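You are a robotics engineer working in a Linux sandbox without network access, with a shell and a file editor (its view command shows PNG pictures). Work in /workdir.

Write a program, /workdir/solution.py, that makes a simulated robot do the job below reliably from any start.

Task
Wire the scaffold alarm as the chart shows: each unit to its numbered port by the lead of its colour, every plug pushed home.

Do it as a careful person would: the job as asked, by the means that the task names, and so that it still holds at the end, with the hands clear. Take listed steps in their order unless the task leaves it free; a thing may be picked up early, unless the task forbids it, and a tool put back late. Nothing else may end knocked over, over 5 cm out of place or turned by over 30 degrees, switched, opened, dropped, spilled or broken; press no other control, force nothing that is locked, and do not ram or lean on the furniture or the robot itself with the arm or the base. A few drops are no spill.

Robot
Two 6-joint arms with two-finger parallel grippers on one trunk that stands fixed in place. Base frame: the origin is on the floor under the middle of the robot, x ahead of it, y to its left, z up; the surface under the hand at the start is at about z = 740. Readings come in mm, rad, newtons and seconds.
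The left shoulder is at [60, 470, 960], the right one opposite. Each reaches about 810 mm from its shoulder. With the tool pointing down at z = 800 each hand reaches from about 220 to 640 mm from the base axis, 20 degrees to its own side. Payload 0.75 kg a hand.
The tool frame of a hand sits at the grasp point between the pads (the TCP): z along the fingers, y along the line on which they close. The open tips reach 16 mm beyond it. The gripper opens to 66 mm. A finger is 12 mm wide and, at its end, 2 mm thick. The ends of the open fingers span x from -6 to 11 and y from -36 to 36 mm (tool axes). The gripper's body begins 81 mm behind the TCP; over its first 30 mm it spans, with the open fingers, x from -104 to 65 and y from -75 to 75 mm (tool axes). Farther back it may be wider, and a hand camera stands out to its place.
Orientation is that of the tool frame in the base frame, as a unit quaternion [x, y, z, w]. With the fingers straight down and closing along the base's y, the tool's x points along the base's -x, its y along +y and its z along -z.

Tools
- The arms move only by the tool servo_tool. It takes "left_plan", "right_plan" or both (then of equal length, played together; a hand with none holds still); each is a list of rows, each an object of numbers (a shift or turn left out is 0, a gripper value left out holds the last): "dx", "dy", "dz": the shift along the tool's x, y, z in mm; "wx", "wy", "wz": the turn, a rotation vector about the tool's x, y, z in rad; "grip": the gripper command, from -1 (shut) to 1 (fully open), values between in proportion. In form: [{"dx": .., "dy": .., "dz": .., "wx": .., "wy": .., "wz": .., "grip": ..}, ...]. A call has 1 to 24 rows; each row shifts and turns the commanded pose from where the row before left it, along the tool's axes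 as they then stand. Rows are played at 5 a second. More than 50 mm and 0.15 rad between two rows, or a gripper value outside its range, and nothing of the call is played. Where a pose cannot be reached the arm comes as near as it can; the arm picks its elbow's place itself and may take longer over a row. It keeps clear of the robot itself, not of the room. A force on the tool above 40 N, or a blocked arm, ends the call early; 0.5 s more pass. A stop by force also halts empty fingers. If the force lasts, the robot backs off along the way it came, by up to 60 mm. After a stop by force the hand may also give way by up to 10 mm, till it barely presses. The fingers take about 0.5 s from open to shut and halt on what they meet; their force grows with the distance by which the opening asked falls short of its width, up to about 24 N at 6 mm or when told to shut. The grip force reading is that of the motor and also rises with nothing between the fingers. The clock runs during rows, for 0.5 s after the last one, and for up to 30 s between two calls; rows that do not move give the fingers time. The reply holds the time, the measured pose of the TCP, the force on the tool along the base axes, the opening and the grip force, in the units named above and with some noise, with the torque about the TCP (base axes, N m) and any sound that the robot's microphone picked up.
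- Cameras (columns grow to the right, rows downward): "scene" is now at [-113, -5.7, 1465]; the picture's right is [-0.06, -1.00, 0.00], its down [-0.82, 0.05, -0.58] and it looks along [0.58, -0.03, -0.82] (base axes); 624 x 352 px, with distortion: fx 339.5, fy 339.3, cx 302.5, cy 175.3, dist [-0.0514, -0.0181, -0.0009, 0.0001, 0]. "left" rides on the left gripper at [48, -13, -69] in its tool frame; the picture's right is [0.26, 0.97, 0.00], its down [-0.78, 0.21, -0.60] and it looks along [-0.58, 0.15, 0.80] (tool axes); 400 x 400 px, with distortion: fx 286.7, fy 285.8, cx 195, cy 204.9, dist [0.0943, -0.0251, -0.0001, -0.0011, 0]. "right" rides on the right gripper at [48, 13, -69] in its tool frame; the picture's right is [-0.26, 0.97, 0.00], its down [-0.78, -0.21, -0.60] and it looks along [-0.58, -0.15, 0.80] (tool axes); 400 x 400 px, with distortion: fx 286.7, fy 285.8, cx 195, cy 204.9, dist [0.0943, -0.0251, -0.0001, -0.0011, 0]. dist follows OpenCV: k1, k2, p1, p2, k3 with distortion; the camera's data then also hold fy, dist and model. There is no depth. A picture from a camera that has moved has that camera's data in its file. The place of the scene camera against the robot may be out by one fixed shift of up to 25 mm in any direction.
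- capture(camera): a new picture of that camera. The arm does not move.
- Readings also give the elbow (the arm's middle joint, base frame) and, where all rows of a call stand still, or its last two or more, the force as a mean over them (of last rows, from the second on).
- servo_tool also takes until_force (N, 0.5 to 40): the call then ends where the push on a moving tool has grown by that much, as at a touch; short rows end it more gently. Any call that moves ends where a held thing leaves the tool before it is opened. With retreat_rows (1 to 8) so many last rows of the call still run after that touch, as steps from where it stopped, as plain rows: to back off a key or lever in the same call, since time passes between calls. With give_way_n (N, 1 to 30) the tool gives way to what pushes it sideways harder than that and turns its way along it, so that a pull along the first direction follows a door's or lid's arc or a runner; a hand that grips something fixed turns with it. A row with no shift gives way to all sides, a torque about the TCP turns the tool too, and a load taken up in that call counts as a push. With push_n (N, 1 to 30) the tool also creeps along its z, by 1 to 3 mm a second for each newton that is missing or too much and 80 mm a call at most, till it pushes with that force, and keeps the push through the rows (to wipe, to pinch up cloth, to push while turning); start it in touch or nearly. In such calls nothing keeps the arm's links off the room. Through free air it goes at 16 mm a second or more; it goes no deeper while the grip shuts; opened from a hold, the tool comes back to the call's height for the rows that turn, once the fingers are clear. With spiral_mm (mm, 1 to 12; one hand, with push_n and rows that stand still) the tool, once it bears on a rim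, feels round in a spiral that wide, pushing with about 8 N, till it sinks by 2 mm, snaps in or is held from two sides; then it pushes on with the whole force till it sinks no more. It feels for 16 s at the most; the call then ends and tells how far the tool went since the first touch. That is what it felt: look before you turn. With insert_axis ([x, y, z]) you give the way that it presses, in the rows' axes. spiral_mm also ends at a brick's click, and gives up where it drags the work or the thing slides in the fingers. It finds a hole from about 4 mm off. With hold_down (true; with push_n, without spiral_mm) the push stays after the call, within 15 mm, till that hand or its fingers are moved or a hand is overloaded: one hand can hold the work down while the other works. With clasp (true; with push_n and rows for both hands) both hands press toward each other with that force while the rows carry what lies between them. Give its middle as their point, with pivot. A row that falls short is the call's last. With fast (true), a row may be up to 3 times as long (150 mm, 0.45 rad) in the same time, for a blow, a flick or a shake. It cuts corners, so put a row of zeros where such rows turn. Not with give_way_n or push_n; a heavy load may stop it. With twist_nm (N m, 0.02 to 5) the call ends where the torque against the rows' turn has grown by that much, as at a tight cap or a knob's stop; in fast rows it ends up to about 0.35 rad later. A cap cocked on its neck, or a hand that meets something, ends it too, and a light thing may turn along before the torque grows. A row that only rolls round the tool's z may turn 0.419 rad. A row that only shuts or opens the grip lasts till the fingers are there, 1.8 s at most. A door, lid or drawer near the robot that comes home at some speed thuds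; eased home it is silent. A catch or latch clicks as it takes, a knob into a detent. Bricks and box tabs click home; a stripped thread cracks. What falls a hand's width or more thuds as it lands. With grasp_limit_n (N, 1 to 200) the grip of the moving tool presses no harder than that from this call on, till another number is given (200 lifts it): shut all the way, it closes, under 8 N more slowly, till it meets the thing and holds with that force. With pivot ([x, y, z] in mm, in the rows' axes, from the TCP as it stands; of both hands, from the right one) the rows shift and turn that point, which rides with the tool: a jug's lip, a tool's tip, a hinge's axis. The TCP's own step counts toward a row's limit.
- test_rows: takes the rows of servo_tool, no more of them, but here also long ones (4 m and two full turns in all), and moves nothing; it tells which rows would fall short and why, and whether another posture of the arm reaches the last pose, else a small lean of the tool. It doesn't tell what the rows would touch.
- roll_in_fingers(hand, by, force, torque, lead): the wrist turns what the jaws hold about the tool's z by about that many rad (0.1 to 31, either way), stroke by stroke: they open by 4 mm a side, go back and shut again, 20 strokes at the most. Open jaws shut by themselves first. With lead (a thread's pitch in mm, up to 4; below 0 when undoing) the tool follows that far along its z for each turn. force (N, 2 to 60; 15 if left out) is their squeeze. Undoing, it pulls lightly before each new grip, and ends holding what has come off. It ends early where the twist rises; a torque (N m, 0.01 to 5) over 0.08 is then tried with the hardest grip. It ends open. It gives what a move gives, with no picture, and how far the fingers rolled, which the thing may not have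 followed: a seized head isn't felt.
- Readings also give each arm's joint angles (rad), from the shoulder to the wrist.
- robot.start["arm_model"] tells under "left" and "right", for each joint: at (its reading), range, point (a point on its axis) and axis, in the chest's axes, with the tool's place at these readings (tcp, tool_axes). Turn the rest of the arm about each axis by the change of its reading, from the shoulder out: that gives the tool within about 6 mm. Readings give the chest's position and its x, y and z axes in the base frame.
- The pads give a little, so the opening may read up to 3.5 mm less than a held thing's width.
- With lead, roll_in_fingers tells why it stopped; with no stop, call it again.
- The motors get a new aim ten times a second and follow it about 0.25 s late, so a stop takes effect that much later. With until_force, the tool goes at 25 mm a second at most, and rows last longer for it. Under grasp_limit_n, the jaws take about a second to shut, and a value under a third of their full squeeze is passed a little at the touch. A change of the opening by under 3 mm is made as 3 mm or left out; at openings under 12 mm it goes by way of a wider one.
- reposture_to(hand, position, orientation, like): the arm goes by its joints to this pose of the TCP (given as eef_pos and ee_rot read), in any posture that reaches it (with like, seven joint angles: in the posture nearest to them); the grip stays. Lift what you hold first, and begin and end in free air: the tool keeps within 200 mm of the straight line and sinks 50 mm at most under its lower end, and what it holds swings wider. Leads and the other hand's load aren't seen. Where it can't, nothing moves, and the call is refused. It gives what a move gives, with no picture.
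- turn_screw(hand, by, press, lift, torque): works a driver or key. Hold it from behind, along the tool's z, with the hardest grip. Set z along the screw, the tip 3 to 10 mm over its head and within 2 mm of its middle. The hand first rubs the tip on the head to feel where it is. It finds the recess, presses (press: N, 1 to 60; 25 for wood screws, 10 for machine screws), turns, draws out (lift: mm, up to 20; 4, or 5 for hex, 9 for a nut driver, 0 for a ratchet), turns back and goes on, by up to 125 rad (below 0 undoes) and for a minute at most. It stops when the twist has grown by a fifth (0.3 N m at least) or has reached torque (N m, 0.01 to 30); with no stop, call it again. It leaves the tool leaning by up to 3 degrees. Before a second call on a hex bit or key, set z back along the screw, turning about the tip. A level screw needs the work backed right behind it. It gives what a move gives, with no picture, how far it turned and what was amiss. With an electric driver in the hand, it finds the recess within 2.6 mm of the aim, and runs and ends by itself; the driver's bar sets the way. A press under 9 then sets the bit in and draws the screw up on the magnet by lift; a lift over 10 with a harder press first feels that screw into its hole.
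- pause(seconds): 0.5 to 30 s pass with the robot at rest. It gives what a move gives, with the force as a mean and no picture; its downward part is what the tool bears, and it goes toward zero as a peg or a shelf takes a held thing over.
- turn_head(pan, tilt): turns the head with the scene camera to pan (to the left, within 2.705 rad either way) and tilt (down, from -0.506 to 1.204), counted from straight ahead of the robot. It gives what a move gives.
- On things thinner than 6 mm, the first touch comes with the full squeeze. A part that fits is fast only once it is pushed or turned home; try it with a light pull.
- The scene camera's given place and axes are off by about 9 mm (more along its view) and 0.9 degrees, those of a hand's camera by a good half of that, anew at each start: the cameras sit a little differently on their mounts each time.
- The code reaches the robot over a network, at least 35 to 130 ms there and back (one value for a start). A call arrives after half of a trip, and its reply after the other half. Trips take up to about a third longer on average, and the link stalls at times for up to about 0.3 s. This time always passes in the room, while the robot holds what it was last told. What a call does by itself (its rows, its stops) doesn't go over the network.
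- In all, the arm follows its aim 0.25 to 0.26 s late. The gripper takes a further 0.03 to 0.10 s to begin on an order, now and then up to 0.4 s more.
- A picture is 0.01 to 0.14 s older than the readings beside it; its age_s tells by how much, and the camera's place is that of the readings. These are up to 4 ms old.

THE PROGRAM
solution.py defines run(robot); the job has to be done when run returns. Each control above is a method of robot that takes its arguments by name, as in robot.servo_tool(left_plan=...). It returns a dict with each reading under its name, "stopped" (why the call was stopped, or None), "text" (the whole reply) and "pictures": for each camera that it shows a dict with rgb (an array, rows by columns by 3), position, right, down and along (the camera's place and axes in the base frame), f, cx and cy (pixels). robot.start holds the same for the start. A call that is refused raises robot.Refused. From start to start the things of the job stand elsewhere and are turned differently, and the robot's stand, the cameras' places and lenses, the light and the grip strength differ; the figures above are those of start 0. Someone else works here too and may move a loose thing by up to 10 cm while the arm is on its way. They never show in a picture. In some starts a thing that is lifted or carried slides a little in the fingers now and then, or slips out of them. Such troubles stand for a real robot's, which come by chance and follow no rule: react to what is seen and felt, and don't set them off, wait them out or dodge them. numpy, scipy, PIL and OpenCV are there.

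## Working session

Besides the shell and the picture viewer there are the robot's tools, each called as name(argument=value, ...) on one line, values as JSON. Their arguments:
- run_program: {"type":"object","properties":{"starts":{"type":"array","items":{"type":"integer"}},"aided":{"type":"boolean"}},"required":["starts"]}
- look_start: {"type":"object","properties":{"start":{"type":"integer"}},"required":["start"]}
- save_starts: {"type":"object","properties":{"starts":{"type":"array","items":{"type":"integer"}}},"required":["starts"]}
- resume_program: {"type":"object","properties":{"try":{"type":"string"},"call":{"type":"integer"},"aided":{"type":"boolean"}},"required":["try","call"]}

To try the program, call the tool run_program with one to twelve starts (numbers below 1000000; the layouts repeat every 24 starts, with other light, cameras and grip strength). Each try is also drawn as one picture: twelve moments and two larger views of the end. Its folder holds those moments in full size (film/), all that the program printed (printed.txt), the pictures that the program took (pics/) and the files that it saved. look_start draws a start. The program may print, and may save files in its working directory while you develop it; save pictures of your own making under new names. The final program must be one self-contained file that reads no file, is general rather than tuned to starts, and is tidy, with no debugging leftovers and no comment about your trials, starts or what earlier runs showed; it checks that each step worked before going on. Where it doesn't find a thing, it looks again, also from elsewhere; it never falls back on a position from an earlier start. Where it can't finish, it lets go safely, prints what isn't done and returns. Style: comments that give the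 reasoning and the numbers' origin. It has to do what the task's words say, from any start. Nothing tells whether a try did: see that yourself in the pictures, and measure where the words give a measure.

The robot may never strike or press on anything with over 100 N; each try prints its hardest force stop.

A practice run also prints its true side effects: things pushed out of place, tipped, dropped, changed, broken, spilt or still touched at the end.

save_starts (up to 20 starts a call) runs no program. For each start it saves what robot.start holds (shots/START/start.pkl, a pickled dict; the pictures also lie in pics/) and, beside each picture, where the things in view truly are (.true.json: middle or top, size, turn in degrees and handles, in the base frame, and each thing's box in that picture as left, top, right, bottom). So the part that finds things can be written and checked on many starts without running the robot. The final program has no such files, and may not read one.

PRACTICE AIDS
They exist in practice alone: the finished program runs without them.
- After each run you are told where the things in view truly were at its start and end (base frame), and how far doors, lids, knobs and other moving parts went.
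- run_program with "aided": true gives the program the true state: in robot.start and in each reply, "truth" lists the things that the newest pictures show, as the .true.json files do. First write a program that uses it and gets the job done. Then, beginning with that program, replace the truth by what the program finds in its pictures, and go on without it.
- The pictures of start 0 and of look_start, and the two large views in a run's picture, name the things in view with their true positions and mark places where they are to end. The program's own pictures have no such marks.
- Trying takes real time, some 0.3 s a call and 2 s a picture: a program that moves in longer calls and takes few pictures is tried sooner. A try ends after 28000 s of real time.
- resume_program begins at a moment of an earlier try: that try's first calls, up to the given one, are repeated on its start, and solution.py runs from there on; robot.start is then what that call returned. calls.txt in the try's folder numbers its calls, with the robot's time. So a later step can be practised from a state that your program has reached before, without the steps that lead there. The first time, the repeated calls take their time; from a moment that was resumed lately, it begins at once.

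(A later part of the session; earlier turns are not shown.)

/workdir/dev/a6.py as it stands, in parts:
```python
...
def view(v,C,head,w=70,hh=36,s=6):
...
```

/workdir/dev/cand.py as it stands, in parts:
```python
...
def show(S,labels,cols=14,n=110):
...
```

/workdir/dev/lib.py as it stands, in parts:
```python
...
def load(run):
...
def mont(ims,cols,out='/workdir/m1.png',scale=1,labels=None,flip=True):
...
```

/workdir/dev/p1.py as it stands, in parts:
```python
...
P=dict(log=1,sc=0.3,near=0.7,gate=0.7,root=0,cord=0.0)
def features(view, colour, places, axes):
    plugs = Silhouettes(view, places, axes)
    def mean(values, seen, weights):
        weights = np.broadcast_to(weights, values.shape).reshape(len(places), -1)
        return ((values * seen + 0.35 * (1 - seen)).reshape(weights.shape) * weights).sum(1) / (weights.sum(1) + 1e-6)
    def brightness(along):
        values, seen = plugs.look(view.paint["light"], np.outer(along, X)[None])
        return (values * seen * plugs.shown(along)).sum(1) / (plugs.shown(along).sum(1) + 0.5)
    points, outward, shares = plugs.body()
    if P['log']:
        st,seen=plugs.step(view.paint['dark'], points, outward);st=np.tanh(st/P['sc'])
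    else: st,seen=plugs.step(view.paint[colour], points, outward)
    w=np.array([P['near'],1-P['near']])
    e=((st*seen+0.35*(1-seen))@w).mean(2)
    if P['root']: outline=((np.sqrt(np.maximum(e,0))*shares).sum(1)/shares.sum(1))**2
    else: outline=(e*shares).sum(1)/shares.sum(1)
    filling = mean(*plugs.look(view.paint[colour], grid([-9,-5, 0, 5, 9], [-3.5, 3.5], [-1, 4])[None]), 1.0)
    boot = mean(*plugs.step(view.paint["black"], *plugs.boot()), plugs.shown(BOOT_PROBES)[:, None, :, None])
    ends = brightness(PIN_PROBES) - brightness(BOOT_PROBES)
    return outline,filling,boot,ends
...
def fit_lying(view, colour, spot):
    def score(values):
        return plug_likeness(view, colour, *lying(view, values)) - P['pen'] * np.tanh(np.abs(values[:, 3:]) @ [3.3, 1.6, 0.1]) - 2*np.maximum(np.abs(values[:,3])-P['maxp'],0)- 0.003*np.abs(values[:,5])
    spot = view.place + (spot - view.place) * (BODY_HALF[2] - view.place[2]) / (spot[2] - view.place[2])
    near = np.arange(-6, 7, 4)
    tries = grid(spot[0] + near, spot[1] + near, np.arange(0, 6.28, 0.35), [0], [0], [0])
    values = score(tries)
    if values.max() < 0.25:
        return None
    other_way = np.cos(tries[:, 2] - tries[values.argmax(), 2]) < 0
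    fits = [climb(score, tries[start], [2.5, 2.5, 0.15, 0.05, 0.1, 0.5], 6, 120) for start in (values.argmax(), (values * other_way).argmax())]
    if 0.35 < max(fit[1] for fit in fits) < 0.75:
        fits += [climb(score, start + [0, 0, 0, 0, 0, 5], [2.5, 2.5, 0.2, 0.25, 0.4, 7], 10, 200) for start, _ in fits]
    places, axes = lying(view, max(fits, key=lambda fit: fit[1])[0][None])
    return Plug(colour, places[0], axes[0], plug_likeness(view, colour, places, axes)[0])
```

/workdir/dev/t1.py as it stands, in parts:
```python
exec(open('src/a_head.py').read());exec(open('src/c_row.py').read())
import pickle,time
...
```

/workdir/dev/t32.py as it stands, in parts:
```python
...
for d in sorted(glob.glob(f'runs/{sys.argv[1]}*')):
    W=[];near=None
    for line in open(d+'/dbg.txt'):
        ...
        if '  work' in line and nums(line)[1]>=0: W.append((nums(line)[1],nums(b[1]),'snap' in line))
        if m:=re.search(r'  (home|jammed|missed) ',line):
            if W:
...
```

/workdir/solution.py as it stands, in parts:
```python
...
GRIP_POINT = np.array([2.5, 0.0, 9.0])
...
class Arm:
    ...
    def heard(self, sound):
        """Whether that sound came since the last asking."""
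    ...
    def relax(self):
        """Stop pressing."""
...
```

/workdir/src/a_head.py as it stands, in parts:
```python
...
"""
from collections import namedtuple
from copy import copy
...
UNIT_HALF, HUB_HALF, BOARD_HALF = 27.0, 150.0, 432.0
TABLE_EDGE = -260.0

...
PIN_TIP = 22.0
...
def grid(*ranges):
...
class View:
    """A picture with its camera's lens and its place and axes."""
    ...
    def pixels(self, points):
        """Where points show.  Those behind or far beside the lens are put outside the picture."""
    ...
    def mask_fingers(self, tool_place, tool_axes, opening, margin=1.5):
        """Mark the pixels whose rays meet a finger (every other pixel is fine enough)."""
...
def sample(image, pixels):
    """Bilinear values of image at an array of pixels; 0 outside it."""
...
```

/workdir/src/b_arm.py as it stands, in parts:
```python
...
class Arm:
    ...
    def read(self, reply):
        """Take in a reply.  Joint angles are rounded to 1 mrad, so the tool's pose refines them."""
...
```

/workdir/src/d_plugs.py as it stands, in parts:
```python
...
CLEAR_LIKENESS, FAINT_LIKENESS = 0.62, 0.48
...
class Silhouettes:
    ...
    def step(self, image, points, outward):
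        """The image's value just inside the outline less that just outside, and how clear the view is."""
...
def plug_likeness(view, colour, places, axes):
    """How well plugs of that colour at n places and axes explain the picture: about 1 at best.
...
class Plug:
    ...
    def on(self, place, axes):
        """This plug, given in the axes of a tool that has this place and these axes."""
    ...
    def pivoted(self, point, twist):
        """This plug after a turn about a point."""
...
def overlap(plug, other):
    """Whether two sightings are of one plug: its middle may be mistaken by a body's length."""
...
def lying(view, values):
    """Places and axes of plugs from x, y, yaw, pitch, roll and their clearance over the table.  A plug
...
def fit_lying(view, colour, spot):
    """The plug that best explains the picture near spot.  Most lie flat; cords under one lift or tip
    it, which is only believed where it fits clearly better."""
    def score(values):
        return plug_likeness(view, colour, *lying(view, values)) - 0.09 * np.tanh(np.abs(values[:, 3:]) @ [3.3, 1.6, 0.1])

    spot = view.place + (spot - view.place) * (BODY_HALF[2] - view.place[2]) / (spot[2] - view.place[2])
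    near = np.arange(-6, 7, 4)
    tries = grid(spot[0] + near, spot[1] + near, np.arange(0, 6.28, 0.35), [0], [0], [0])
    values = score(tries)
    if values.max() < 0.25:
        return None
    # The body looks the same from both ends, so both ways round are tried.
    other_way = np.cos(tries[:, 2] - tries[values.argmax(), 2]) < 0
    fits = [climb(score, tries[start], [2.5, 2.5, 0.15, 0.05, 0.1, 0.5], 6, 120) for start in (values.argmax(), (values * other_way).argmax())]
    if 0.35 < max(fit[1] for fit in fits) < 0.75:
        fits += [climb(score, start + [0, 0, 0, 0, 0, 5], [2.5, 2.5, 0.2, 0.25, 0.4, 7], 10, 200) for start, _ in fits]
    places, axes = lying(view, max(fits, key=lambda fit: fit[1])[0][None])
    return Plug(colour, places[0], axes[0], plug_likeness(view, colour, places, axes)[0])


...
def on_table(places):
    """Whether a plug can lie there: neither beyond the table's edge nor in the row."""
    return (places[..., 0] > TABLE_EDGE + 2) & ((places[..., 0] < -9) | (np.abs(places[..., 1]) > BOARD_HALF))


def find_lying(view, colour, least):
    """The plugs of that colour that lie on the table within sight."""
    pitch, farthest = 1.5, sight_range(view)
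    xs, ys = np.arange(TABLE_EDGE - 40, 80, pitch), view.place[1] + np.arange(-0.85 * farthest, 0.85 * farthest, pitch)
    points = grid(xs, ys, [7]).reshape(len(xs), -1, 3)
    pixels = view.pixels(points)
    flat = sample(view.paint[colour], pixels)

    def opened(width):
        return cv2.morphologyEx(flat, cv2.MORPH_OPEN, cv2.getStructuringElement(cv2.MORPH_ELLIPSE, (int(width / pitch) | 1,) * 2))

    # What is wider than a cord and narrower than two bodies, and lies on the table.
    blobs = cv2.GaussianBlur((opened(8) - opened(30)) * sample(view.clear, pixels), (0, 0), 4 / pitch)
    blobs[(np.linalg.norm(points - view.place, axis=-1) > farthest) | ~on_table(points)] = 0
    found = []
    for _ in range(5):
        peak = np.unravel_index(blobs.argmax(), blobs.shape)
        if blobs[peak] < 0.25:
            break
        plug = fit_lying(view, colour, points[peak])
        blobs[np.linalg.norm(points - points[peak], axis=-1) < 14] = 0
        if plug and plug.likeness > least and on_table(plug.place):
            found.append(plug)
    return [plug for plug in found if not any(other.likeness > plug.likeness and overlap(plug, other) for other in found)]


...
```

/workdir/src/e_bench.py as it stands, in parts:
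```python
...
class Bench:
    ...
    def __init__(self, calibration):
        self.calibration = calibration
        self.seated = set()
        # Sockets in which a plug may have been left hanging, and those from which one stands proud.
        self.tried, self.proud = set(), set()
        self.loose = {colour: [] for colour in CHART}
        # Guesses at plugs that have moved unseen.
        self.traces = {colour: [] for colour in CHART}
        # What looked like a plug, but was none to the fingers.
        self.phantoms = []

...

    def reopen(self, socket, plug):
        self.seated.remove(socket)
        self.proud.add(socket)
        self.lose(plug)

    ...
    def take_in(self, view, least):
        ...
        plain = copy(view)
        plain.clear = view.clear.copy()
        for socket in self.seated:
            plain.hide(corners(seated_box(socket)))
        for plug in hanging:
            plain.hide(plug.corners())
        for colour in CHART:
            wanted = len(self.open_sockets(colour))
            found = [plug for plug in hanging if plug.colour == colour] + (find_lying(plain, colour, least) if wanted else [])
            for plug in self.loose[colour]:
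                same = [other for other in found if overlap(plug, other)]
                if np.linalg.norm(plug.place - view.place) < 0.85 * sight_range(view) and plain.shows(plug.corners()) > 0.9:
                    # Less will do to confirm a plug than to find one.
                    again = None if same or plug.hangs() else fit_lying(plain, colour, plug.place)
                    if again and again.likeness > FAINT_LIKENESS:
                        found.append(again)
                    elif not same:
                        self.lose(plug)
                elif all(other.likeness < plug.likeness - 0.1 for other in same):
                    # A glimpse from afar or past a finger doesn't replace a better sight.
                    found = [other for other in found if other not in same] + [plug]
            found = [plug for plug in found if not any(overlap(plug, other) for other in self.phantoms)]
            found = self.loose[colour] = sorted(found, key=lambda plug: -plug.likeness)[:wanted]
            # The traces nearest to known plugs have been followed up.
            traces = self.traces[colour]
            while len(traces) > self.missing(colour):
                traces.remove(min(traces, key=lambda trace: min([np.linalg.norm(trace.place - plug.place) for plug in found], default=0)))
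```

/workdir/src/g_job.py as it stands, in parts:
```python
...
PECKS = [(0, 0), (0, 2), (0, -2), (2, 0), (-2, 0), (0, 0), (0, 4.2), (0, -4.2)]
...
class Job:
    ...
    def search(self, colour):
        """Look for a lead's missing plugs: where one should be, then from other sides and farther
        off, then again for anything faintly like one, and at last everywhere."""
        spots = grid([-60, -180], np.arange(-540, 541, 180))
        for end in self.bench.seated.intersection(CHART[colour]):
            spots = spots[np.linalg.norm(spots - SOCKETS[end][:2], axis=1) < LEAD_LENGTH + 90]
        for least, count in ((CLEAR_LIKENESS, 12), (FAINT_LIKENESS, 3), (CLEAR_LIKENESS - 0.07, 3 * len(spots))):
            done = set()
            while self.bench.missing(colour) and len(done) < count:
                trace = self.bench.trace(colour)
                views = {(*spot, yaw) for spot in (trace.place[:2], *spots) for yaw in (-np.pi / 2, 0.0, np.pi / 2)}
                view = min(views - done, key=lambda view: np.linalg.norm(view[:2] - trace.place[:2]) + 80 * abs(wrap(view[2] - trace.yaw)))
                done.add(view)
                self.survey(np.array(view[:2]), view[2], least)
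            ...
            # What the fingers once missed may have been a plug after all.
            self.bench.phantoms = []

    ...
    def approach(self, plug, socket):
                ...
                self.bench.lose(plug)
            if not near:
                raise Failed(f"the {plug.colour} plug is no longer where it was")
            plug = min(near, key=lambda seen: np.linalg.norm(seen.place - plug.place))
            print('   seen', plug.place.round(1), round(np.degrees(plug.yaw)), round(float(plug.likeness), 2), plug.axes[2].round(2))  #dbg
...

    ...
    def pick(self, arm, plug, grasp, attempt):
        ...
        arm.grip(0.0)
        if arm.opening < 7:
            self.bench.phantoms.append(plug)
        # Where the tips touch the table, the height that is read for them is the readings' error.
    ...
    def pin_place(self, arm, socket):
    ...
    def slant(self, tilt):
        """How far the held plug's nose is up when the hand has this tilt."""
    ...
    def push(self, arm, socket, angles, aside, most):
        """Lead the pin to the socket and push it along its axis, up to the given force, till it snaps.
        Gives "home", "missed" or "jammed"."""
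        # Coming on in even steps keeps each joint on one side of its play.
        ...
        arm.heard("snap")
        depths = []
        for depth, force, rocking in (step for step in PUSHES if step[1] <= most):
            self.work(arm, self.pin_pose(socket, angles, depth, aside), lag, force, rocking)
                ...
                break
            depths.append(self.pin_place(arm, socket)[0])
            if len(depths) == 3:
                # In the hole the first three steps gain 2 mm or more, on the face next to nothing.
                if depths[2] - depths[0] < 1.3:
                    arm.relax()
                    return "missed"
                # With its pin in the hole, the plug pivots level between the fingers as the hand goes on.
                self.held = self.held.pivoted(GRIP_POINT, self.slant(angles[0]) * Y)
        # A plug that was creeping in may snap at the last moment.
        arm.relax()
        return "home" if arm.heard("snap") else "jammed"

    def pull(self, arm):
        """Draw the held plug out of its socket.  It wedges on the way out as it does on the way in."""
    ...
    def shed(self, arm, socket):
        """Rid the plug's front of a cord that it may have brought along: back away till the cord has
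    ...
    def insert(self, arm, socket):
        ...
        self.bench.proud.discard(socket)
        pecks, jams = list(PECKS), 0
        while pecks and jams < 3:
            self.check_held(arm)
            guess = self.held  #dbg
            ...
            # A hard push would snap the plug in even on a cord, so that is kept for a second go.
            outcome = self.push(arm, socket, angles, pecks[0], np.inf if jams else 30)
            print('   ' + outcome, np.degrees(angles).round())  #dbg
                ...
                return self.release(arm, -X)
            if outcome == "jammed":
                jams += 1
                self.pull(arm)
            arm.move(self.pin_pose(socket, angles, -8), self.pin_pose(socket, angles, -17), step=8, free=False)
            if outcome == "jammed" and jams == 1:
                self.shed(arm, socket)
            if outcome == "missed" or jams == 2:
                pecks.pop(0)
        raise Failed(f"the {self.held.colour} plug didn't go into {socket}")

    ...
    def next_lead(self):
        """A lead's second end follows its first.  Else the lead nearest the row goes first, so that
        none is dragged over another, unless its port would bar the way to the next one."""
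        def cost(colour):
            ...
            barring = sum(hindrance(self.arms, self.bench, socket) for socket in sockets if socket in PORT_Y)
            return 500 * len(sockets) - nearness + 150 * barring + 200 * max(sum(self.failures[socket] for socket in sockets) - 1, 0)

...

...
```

```bash
cd /workdir && export OMP_NUM_THREADS=1 OPENBLAS_NUM_THREADS=1
time (python dev/t44.py dev/p1.py "dict(log=0,near=0.5,gate=0.8,maxp=0.35)" /tmp/r4.pkl & python dev/t44.py dev/p1.py "dict(log=0,near=0.5,root=1,gate=0.8,maxp=0.35)" /tmp/r5.pkl; wait;  python dev/t44.py dev/p1.py "dict(log=0,near=0.5,root=1,gate=0,maxp=0.35)" /tmp/r6.pkl & python dev/t44.py dev/p1.py "dict(log=0,near=0.75,root=1,gate=0.8,maxp=0.35)" /tmp/r7.pkl; wait)
cat > dev/t47.py <<'E'
exec(open('dev/cand.py').read())
B=pickle.load(open('dev/black.pkl','rb'));R=pickle.load(open(sys.argv[1],'rb'))
F=sorted([k for k,(r,o) in enumerate(zip(R,B)) if r and not o['true'] and on_table(r[1])],key=lambda k:-R[k][3])[:28]
T=sorted([k for k,(r,o) in enumerate(zip(R,B)) if r and o['true'] and o['vis']>0.9],key=lambda k:R[k][3])[:28]
show([R[k] for k in F+T],[f"{k} {R[k][3]:.2f} {R[k][1][2]:.0f}" for k in F+T])
E
python dev/t47.py /tmp/r5.pkl
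```

```text
dict(log=0,near=0.5,root=1,gate=0.8,maxp=0.35) true 148 [0.   0.45 0.57 0.71 0.8 ] false 171 [0.   0.39 0.5  0.55 0.59] auc 0.9448 raised 5 reversed 2
dict(log=0,near=0.5,gate=0.8,maxp=0.35) true 148 [0.56 0.59 0.61 0.74 0.82] false 171 [0.29 0.45 0.56 0.6  0.64] auc 0.976 raised 3 reversed 2
dict(log=0,near=0.75,root=1,gate=0.8,maxp=0.35) true 148 [0.   0.   0.49 0.66 0.78] false 171 [0.   0.32 0.45 0.5  0.54] auc 0.9139 raised 3 reversed 1
dict(log=0,near=0.5,root=1,gate=0,maxp=0.35) true 148 [0.59 0.63 0.67 0.76 0.85] false 171 [0.48 0.54 0.59 0.62 0.65] auc 0.9906 raised 5 reversed 1
real	2m41.389s
user	4m53.256s
sys	0m1.634s
```

View /workdir/m1.png

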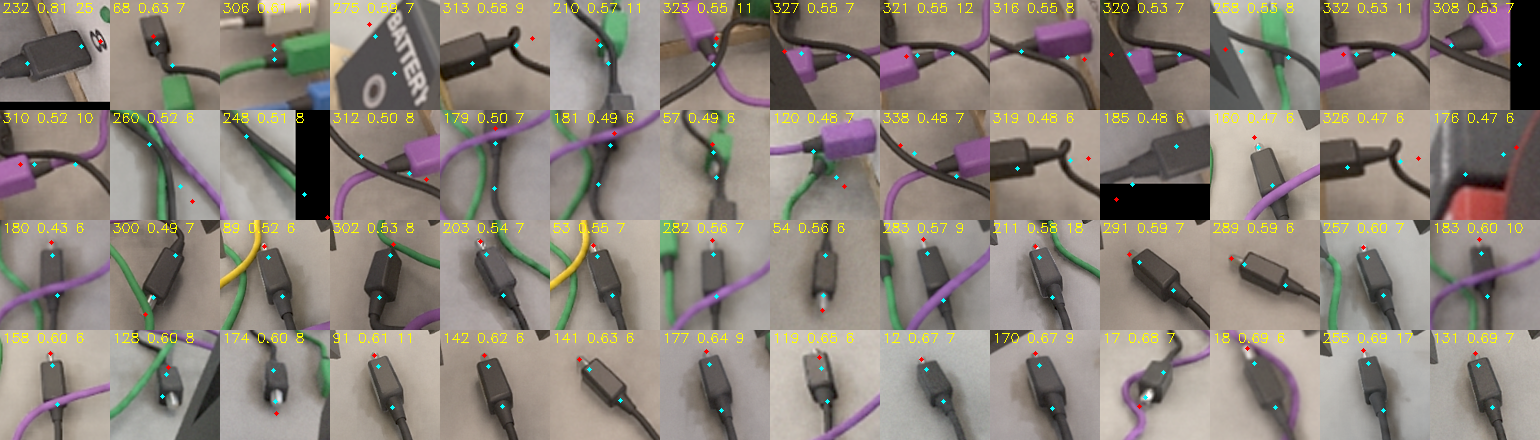

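```bash
cd /workdir && python - <<'E'
s=open('dev/p1.py').read()
s=s.replace("""    if P['log']:
        st,seen=plugs.step(view.paint['dark'], points, outward);st=np.tanh(st/P['sc'])
    else: st,seen=plugs.step(view.paint[colour], points, outward)
""","""    st,seen=plugs.step(view.paint[colour], points, outward)
    if P['log']: st=st*(1-P['log'])+P['log']*np.tanh(plugs.step(view.paint['dark'], points, outward)[0]/P['sc'])
""").replace("values.max() < 0.25","values.max() < 0.12")
open('dev/p1.py','w').write(s)
E
export OMP_NUM_THREADS=1 OPENBLAS_NUM_THREADS=1
time (python dev/t44.py dev/p1.py "dict(log=0.5,near=0.5,root=1,gate=0,maxp=0.35)" /tmp/r4.pkl & python dev/t44.py dev/p1.py "dict(log=0.5,near=0.5,root=1,gate=0.9,maxp=0.35)" /tmp/r5.pkl; wait;  python dev/t44.py dev/p1.py "dict(log=1,near=0.5,root=1,gate=0,maxp=0.35,sc=0.35)" /tmp/r6.pkl & python dev/t44.py dev/p1.py "dict(log=1,near=0.5,root=1,gate=0.9,maxp=0.35,sc=0.35)" /tmp/r7.pkl; wait); python dev/t47.py /tmp/r7.pkl
```

```text
dict(log=0.5,near=0.5,root=1,gate=0.9,maxp=0.35) true 148 [0.54 0.59 0.65 0.73 0.84] false 171 [0.32 0.43 0.54 0.59 0.65] auc 0.9898 raised 6 reversed 1
dict(log=0.5,near=0.5,root=1,gate=0,maxp=0.35) true 148 [0.64 0.69 0.75 0.81 0.9 ] false 171 [0.53 0.59 0.65 0.69 0.74] auc 0.9912 raised 4 reversed 1
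dict(log=1,near=0.5,root=1,gate=0.9,maxp=0.35,sc=0.35) true 148 [0.59 0.67 0.71 0.79 0.86] false 171 [0.35 0.47 0.58 0.63 0.71] auc 0.9892 raised 6 reversed 1
dict(log=1,near=0.5,root=1,gate=0,maxp=0.35,sc=0.35) true 148 [0.69 0.76 0.81 0.85 0.91] false 171 [0.55 0.63 0.69 0.73 0.78] auc 0.9929 raised 4 reversed 2
real	3m53.498s
user	7m3.840s
sys	0m1.748s
```

View /workdir/m1.png

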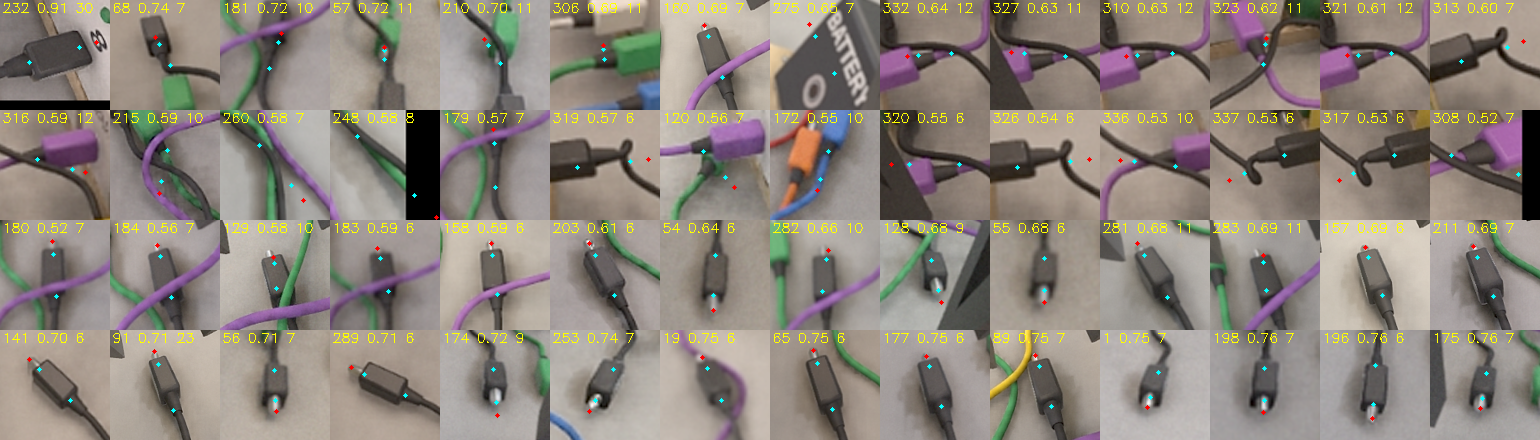

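```bash
cd /workdir; cat > dev/t48.py <<'E'
exec(open('dev/cand.py').read())
rows=[]
for run in ['020_start145','016_start162','016_start150']:
    xs,ys=np.arange(200,-360,-2.),np.arange(800,-800,-2.)
    Pts=grid(xs,ys,[0]).reshape(len(xs),-1,3);best=np.full(Pts.shape[:2],1e9);M=np.zeros(Pts.shape)
    for d in D:
        if d['run']!=run or d['calib']: continue
        m=d['m'];v=View(d['pic'],m['place'],m['axes']);v.mask_fingers(*m['tool'],m['opening'])
        px=v.pixels(Pts);ok=sample(v.clear,px)>0.99;r=np.linalg.norm(Pts-v.place,axis=-1)/v.place[2];use=ok&(r<best)
        M[use]=sample(v.rgb,px)[use];best[use]=r[use]
    for y in (-600,600): M[:,int((800-y)/2)]=(255,0,0)
    M[int(460/2)]=(255,0,0);rows.append(M)
mont(rows,2,flip=False)
E
python dev/t48.py
```

```text
(no output)
```

View /workdir/m1.png

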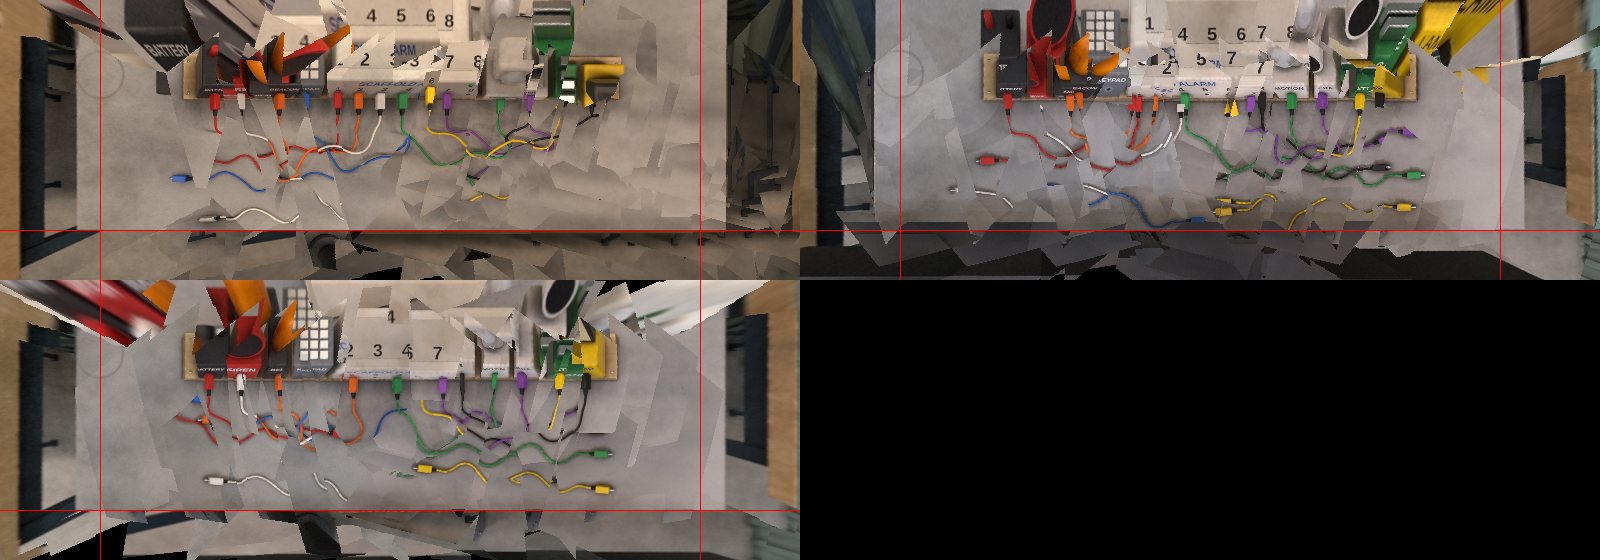

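```bash
cd /workdir && sed -i 's/W=\[\];near=None/W=[];col="?"/' dev/t32.py && python dev/t32.py 019
```

```text
[14] ? home 0:1.5/0/0 3:3.8/2/-0 7:4.9/2/-0 12:6.7/2/-0 18:7.3/2/-0 22:10.1/2/-1 24:11.9/2/-1* 22:11.9/2/-1*
[36] ? home 0:1.7/0/0 3:3.3/-1/-1 7:4.5/-1/-1 12:5.5/-1/-1 18:6.7/-1/-1 22:10.4/-1/-0* 22:10.4/-1/-0*
[55] ? home 0:0.5/0/0 3:1.6/-0/-2 7:4.1/-0/-2 12:4.8/0/-2 18:6.1/0/-2 22:9.2/0/-2* 22:9.3/0/-2*
[74] ? home 0:0.9/0/0 3:2.7/-0/-0 7:3.7/0/-0 12:5.3/0/0 18:7.2/0/-0 22:10.2/1/0* 22:10.1/1/0*
[93] ? home 0:0.7/0/0 3:1.6/-0/-0 7:3.5/-1/-1 12:4.6/-1/-1 18:5.9/-1/-1 22:9.6/-1/-0* 22:9.8/-0/-0*
```

```bash
cd /workdir && python - <<'E'
def sub(p,*pairs):
    s=open(p).read()
    for a,b in pairs:
        assert s.count(a)==1,(p,a,s.count(a))
        s=s.replace(a,b)
    open(p,'w').write(s)
sub('src/a_head.py',("TABLE_EDGE = -260.0","TABLE_EDGE, TABLE_HALF = -260.0, 650.0"))
sub('src/d_plugs.py',
('''    it, which is only believed where it fits clearly better."""
    def score(values):
        return plug_likeness(view, colour, *lying(view, values)) - 0.09 * np.tanh(np.abs(values[:, 3:]) @ [3.3, 1.6, 0.1])
''','''    it, which is only believed where it fits clearly better, and up to 20 degrees: seen end on, a
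    plug would pass for any small spot of its colour."""
    def score(values):
        pitch, roll, rise = np.abs(values[:, 3:]).T
        doubt = 0.09 * np.tanh(3.3 * pitch + 1.6 * roll + 0.1 * rise) + 0.003 * rise + 2 * np.maximum(pitch - 0.35, 0)
        return plug_likeness(view, colour, *lying(view, values)) - doubt
'''),
('''neither beyond the table's edge nor in the row."""
    return (places[..., 0] > TABLE_EDGE + 2) & ((places[..., 0] < -9) | (np.abs(places[..., 1]) > BOARD_HALF))''',
'''neither beyond the table's edges nor in or behind the row."""
    x, aside = places[..., 0], np.abs(places[..., 1])
    return (x > TABLE_EDGE + 2) & (aside < TABLE_HALF - 15) & (x < np.where(aside > BOARD_HALF, 30, -9))'''),
("np.arange(TABLE_EDGE - 40, 80, pitch)","np.arange(TABLE_EDGE - 40, 60, pitch)"))
sub('src/e_bench.py',
('''        # What looked like a plug, but was none to the fingers.
        self.phantoms = []''','''        # What looked like a plug, but was none from close by or to the fingers.
        self.misses = []'''),
('''    def reopen(self''','''    def credit(self, plug):
        """A plug's likeness, less something for each time that a hand has found nothing there."""
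        return plug.likeness - 0.1 * sum(overlap(plug, other) for other in self.misses)

    def reopen(self'''),
('''            found = [plug for plug in hanging if plug.colour == colour] + (find_lying(plain, colour, least) if wanted else [])
''','''            found = [plug for plug in hanging if plug.colour == colour]
            found += [plug for plug in find_lying(plain, colour) if self.credit(plug) > least] if wanted else []
'''),
("if again and again.likeness > FAINT_LIKENESS:","if again and self.credit(again) > FAINT_LIKENESS:"),
('''            found = [plug for plug in found if not any(overlap(plug, other) for other in self.phantoms)]
            found = self.loose[colour] = sorted(found, key=lambda plug: -plug.likeness)[:wanted]''',
'''            found = self.loose[colour] = sorted(found, key=self.credit, reverse=True)[:wanted]'''))
sub('src/d_plugs.py',
('''def find_lying(view, colour, least):
    """The plugs of that colour that lie on the table within sight."""''','''def find_lying(view, colour, least=FAINT_LIKENESS):
    """What may be plugs of that colour that lie on the table within sight."""'''))
sub('src/g_job.py',
("self.bench.phantoms = []","self.bench.misses = []"),
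("self.bench.phantoms.append(plug)","self.bench.misses.append(plug)"),
('''            if not near:
''','''            if not near:
                self.bench.misses.append(plug)
'''),
('''        Gives "home", "missed" or "jammed"."""''','''        Gives "home", "jammed", "missed", or "slid" if the hand moves across the face, which a pin in
        the hole allows by 2.5 mm at most."""'''),
('''        depths = []
''','''        places, leeway = [], 3.3 + PIN_TIP * abs(self.slant(angles[0]))
'''),
('''            depths.append(self.pin_place(arm, socket)[0])
            if len(depths) == 3:
                # In the hole the first three steps gain 2 mm or more, on the face next to nothing.
                if depths[2] - depths[0] < 1.3:
                    arm.relax()
                    return "missed"
                # With its pin in the hole, the plug pivots level between the fingers as the hand goes on.
                self.held = self.held.pivoted(GRIP_POINT, self.slant(angles[0]) * Y)
        # A plug that was creeping in may snap at the last moment.
        arm.relax()
        return "home" if arm.heard("snap") else "jammed"
''','''            places.append(self.pin_place(arm, socket))
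            gain = places[-1] - places[0]
            # In the hole the first three steps gain 2 mm or more, on the face next to nothing.
            if len(places) == 3 and gain[0] < 1.3:
                outcome = "missed"
                break
            if np.linalg.norm(gain[1:]) > leeway:
                outcome = "slid"
                break
            if len(places) == 3:
                # With its pin in the hole, the plug pivots level between the fingers as the hand goes on.
                self.held = self.held.pivoted(GRIP_POINT, self.slant(angles[0]) * Y)
        # A plug that was creeping in may snap at the last moment.
        arm.relax()
        return "home" if arm.heard("snap") else outcome
'''),
("        places, leeway = [], 3.3","        outcome, places, leeway = \"jammed\", [], 3.3"),
('''        pecks, jams = list(PECKS), 0
        while pecks and jams < 3:
''','''        outcomes = Counter()
        while (peck := outcomes["missed"] + outcomes["slid"] + outcomes["jammed"] // 2) < len(PECKS) and outcomes["jammed"] < 3 and outcomes["slid"] < 2:
'''),
("pecks[0], np.inf if jams else 30)",'PECKS[peck], np.inf if outcomes["jammed"] else 30)'),
('''            if outcome == "jammed":
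                jams += 1
                self.pull(arm)
''','''            outcomes[outcome] += 1
            if outcome != "missed":
                self.pull(arm)
'''),
('''            if outcome == "jammed" and jams == 1:
                self.shed(arm, socket)
            if outcome == "missed" or jams == 2:
                pecks.pop(0)
''','''            if outcome == "jammed" and outcomes[outcome] == 1:
                self.shed(arm, socket)
'''),
('''        none is dragged over another, unless its port would bar the way to the next one."""''','''        none is dragged over another, unless its port would bar the way to the next one.  A lead that
        is left for later gets buried under the others' cords, so only many failures put it back."""'''),
("for socket in sockets) - 1, 0)","for socket in sockets) - 4, 0)"))
sub('src/a_head.py',("from collections import namedtuple","from collections import Counter, namedtuple"))
E
sed -i 's/(home|jammed|missed)/(home|jammed|missed|slid)/' dev/t27.py dev/t32.py
./build.sh dev && wc -l solution.py && cat build.sh && time python dev/mock.py 42 2>&1 | tail -8
```

```text
1847 solution.py
1847 solution.py
#!/bin/bash
cd /workdir
if [ "$1" = dev ]; then cat src/*.py $2 dev/wrap.py > solution.py; else cat src/*.py | grep -v '#dbg$' > solution.py; fi
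python3 -m py_compile solution.py && wc -l solution.py
PLUG green MOTION [-148. -431.    8.] -89 0.9 right cost 0.4 yaw, tilt, roll [-89.  28.   0.] rest None
PLUG white port 3 [-199.  119.    7.] -95 0.9 left cost 1.14 yaw, tilt, roll [-95.  24.  -8.] rest None
PLUG white SIREN [-181.  482.    6.] 89 0.9 left cost 0.24 yaw, tilt, roll [89. 24.  0.] rest None
PLUG blue port 5 [-229.   22.    6.] -98 0.9 right cost 2.32 yaw, tilt, roll [-98.  20. -24.] rest None
PLUG blue KEYPAD [-171.  381.    6.] 83 0.9 left cost 0.16 yaw, tilt, roll [83. 24.  0.] rest None
PLUG yellow port 6 [-207.  -45.    7.] 90 0.9 right cost 1.22 yaw, tilt, roll [90. 24. 16.] rest None
PLUG yellow GATE [-210. -414.    7.] -94 0.9 right cost 1.37 yaw, tilt, roll [-108.   36.   -8.] rest None
left set() rows 3217 10.234350442886353
real	0m50.465s
user	0m49.712s
sys	0m0.392s
```

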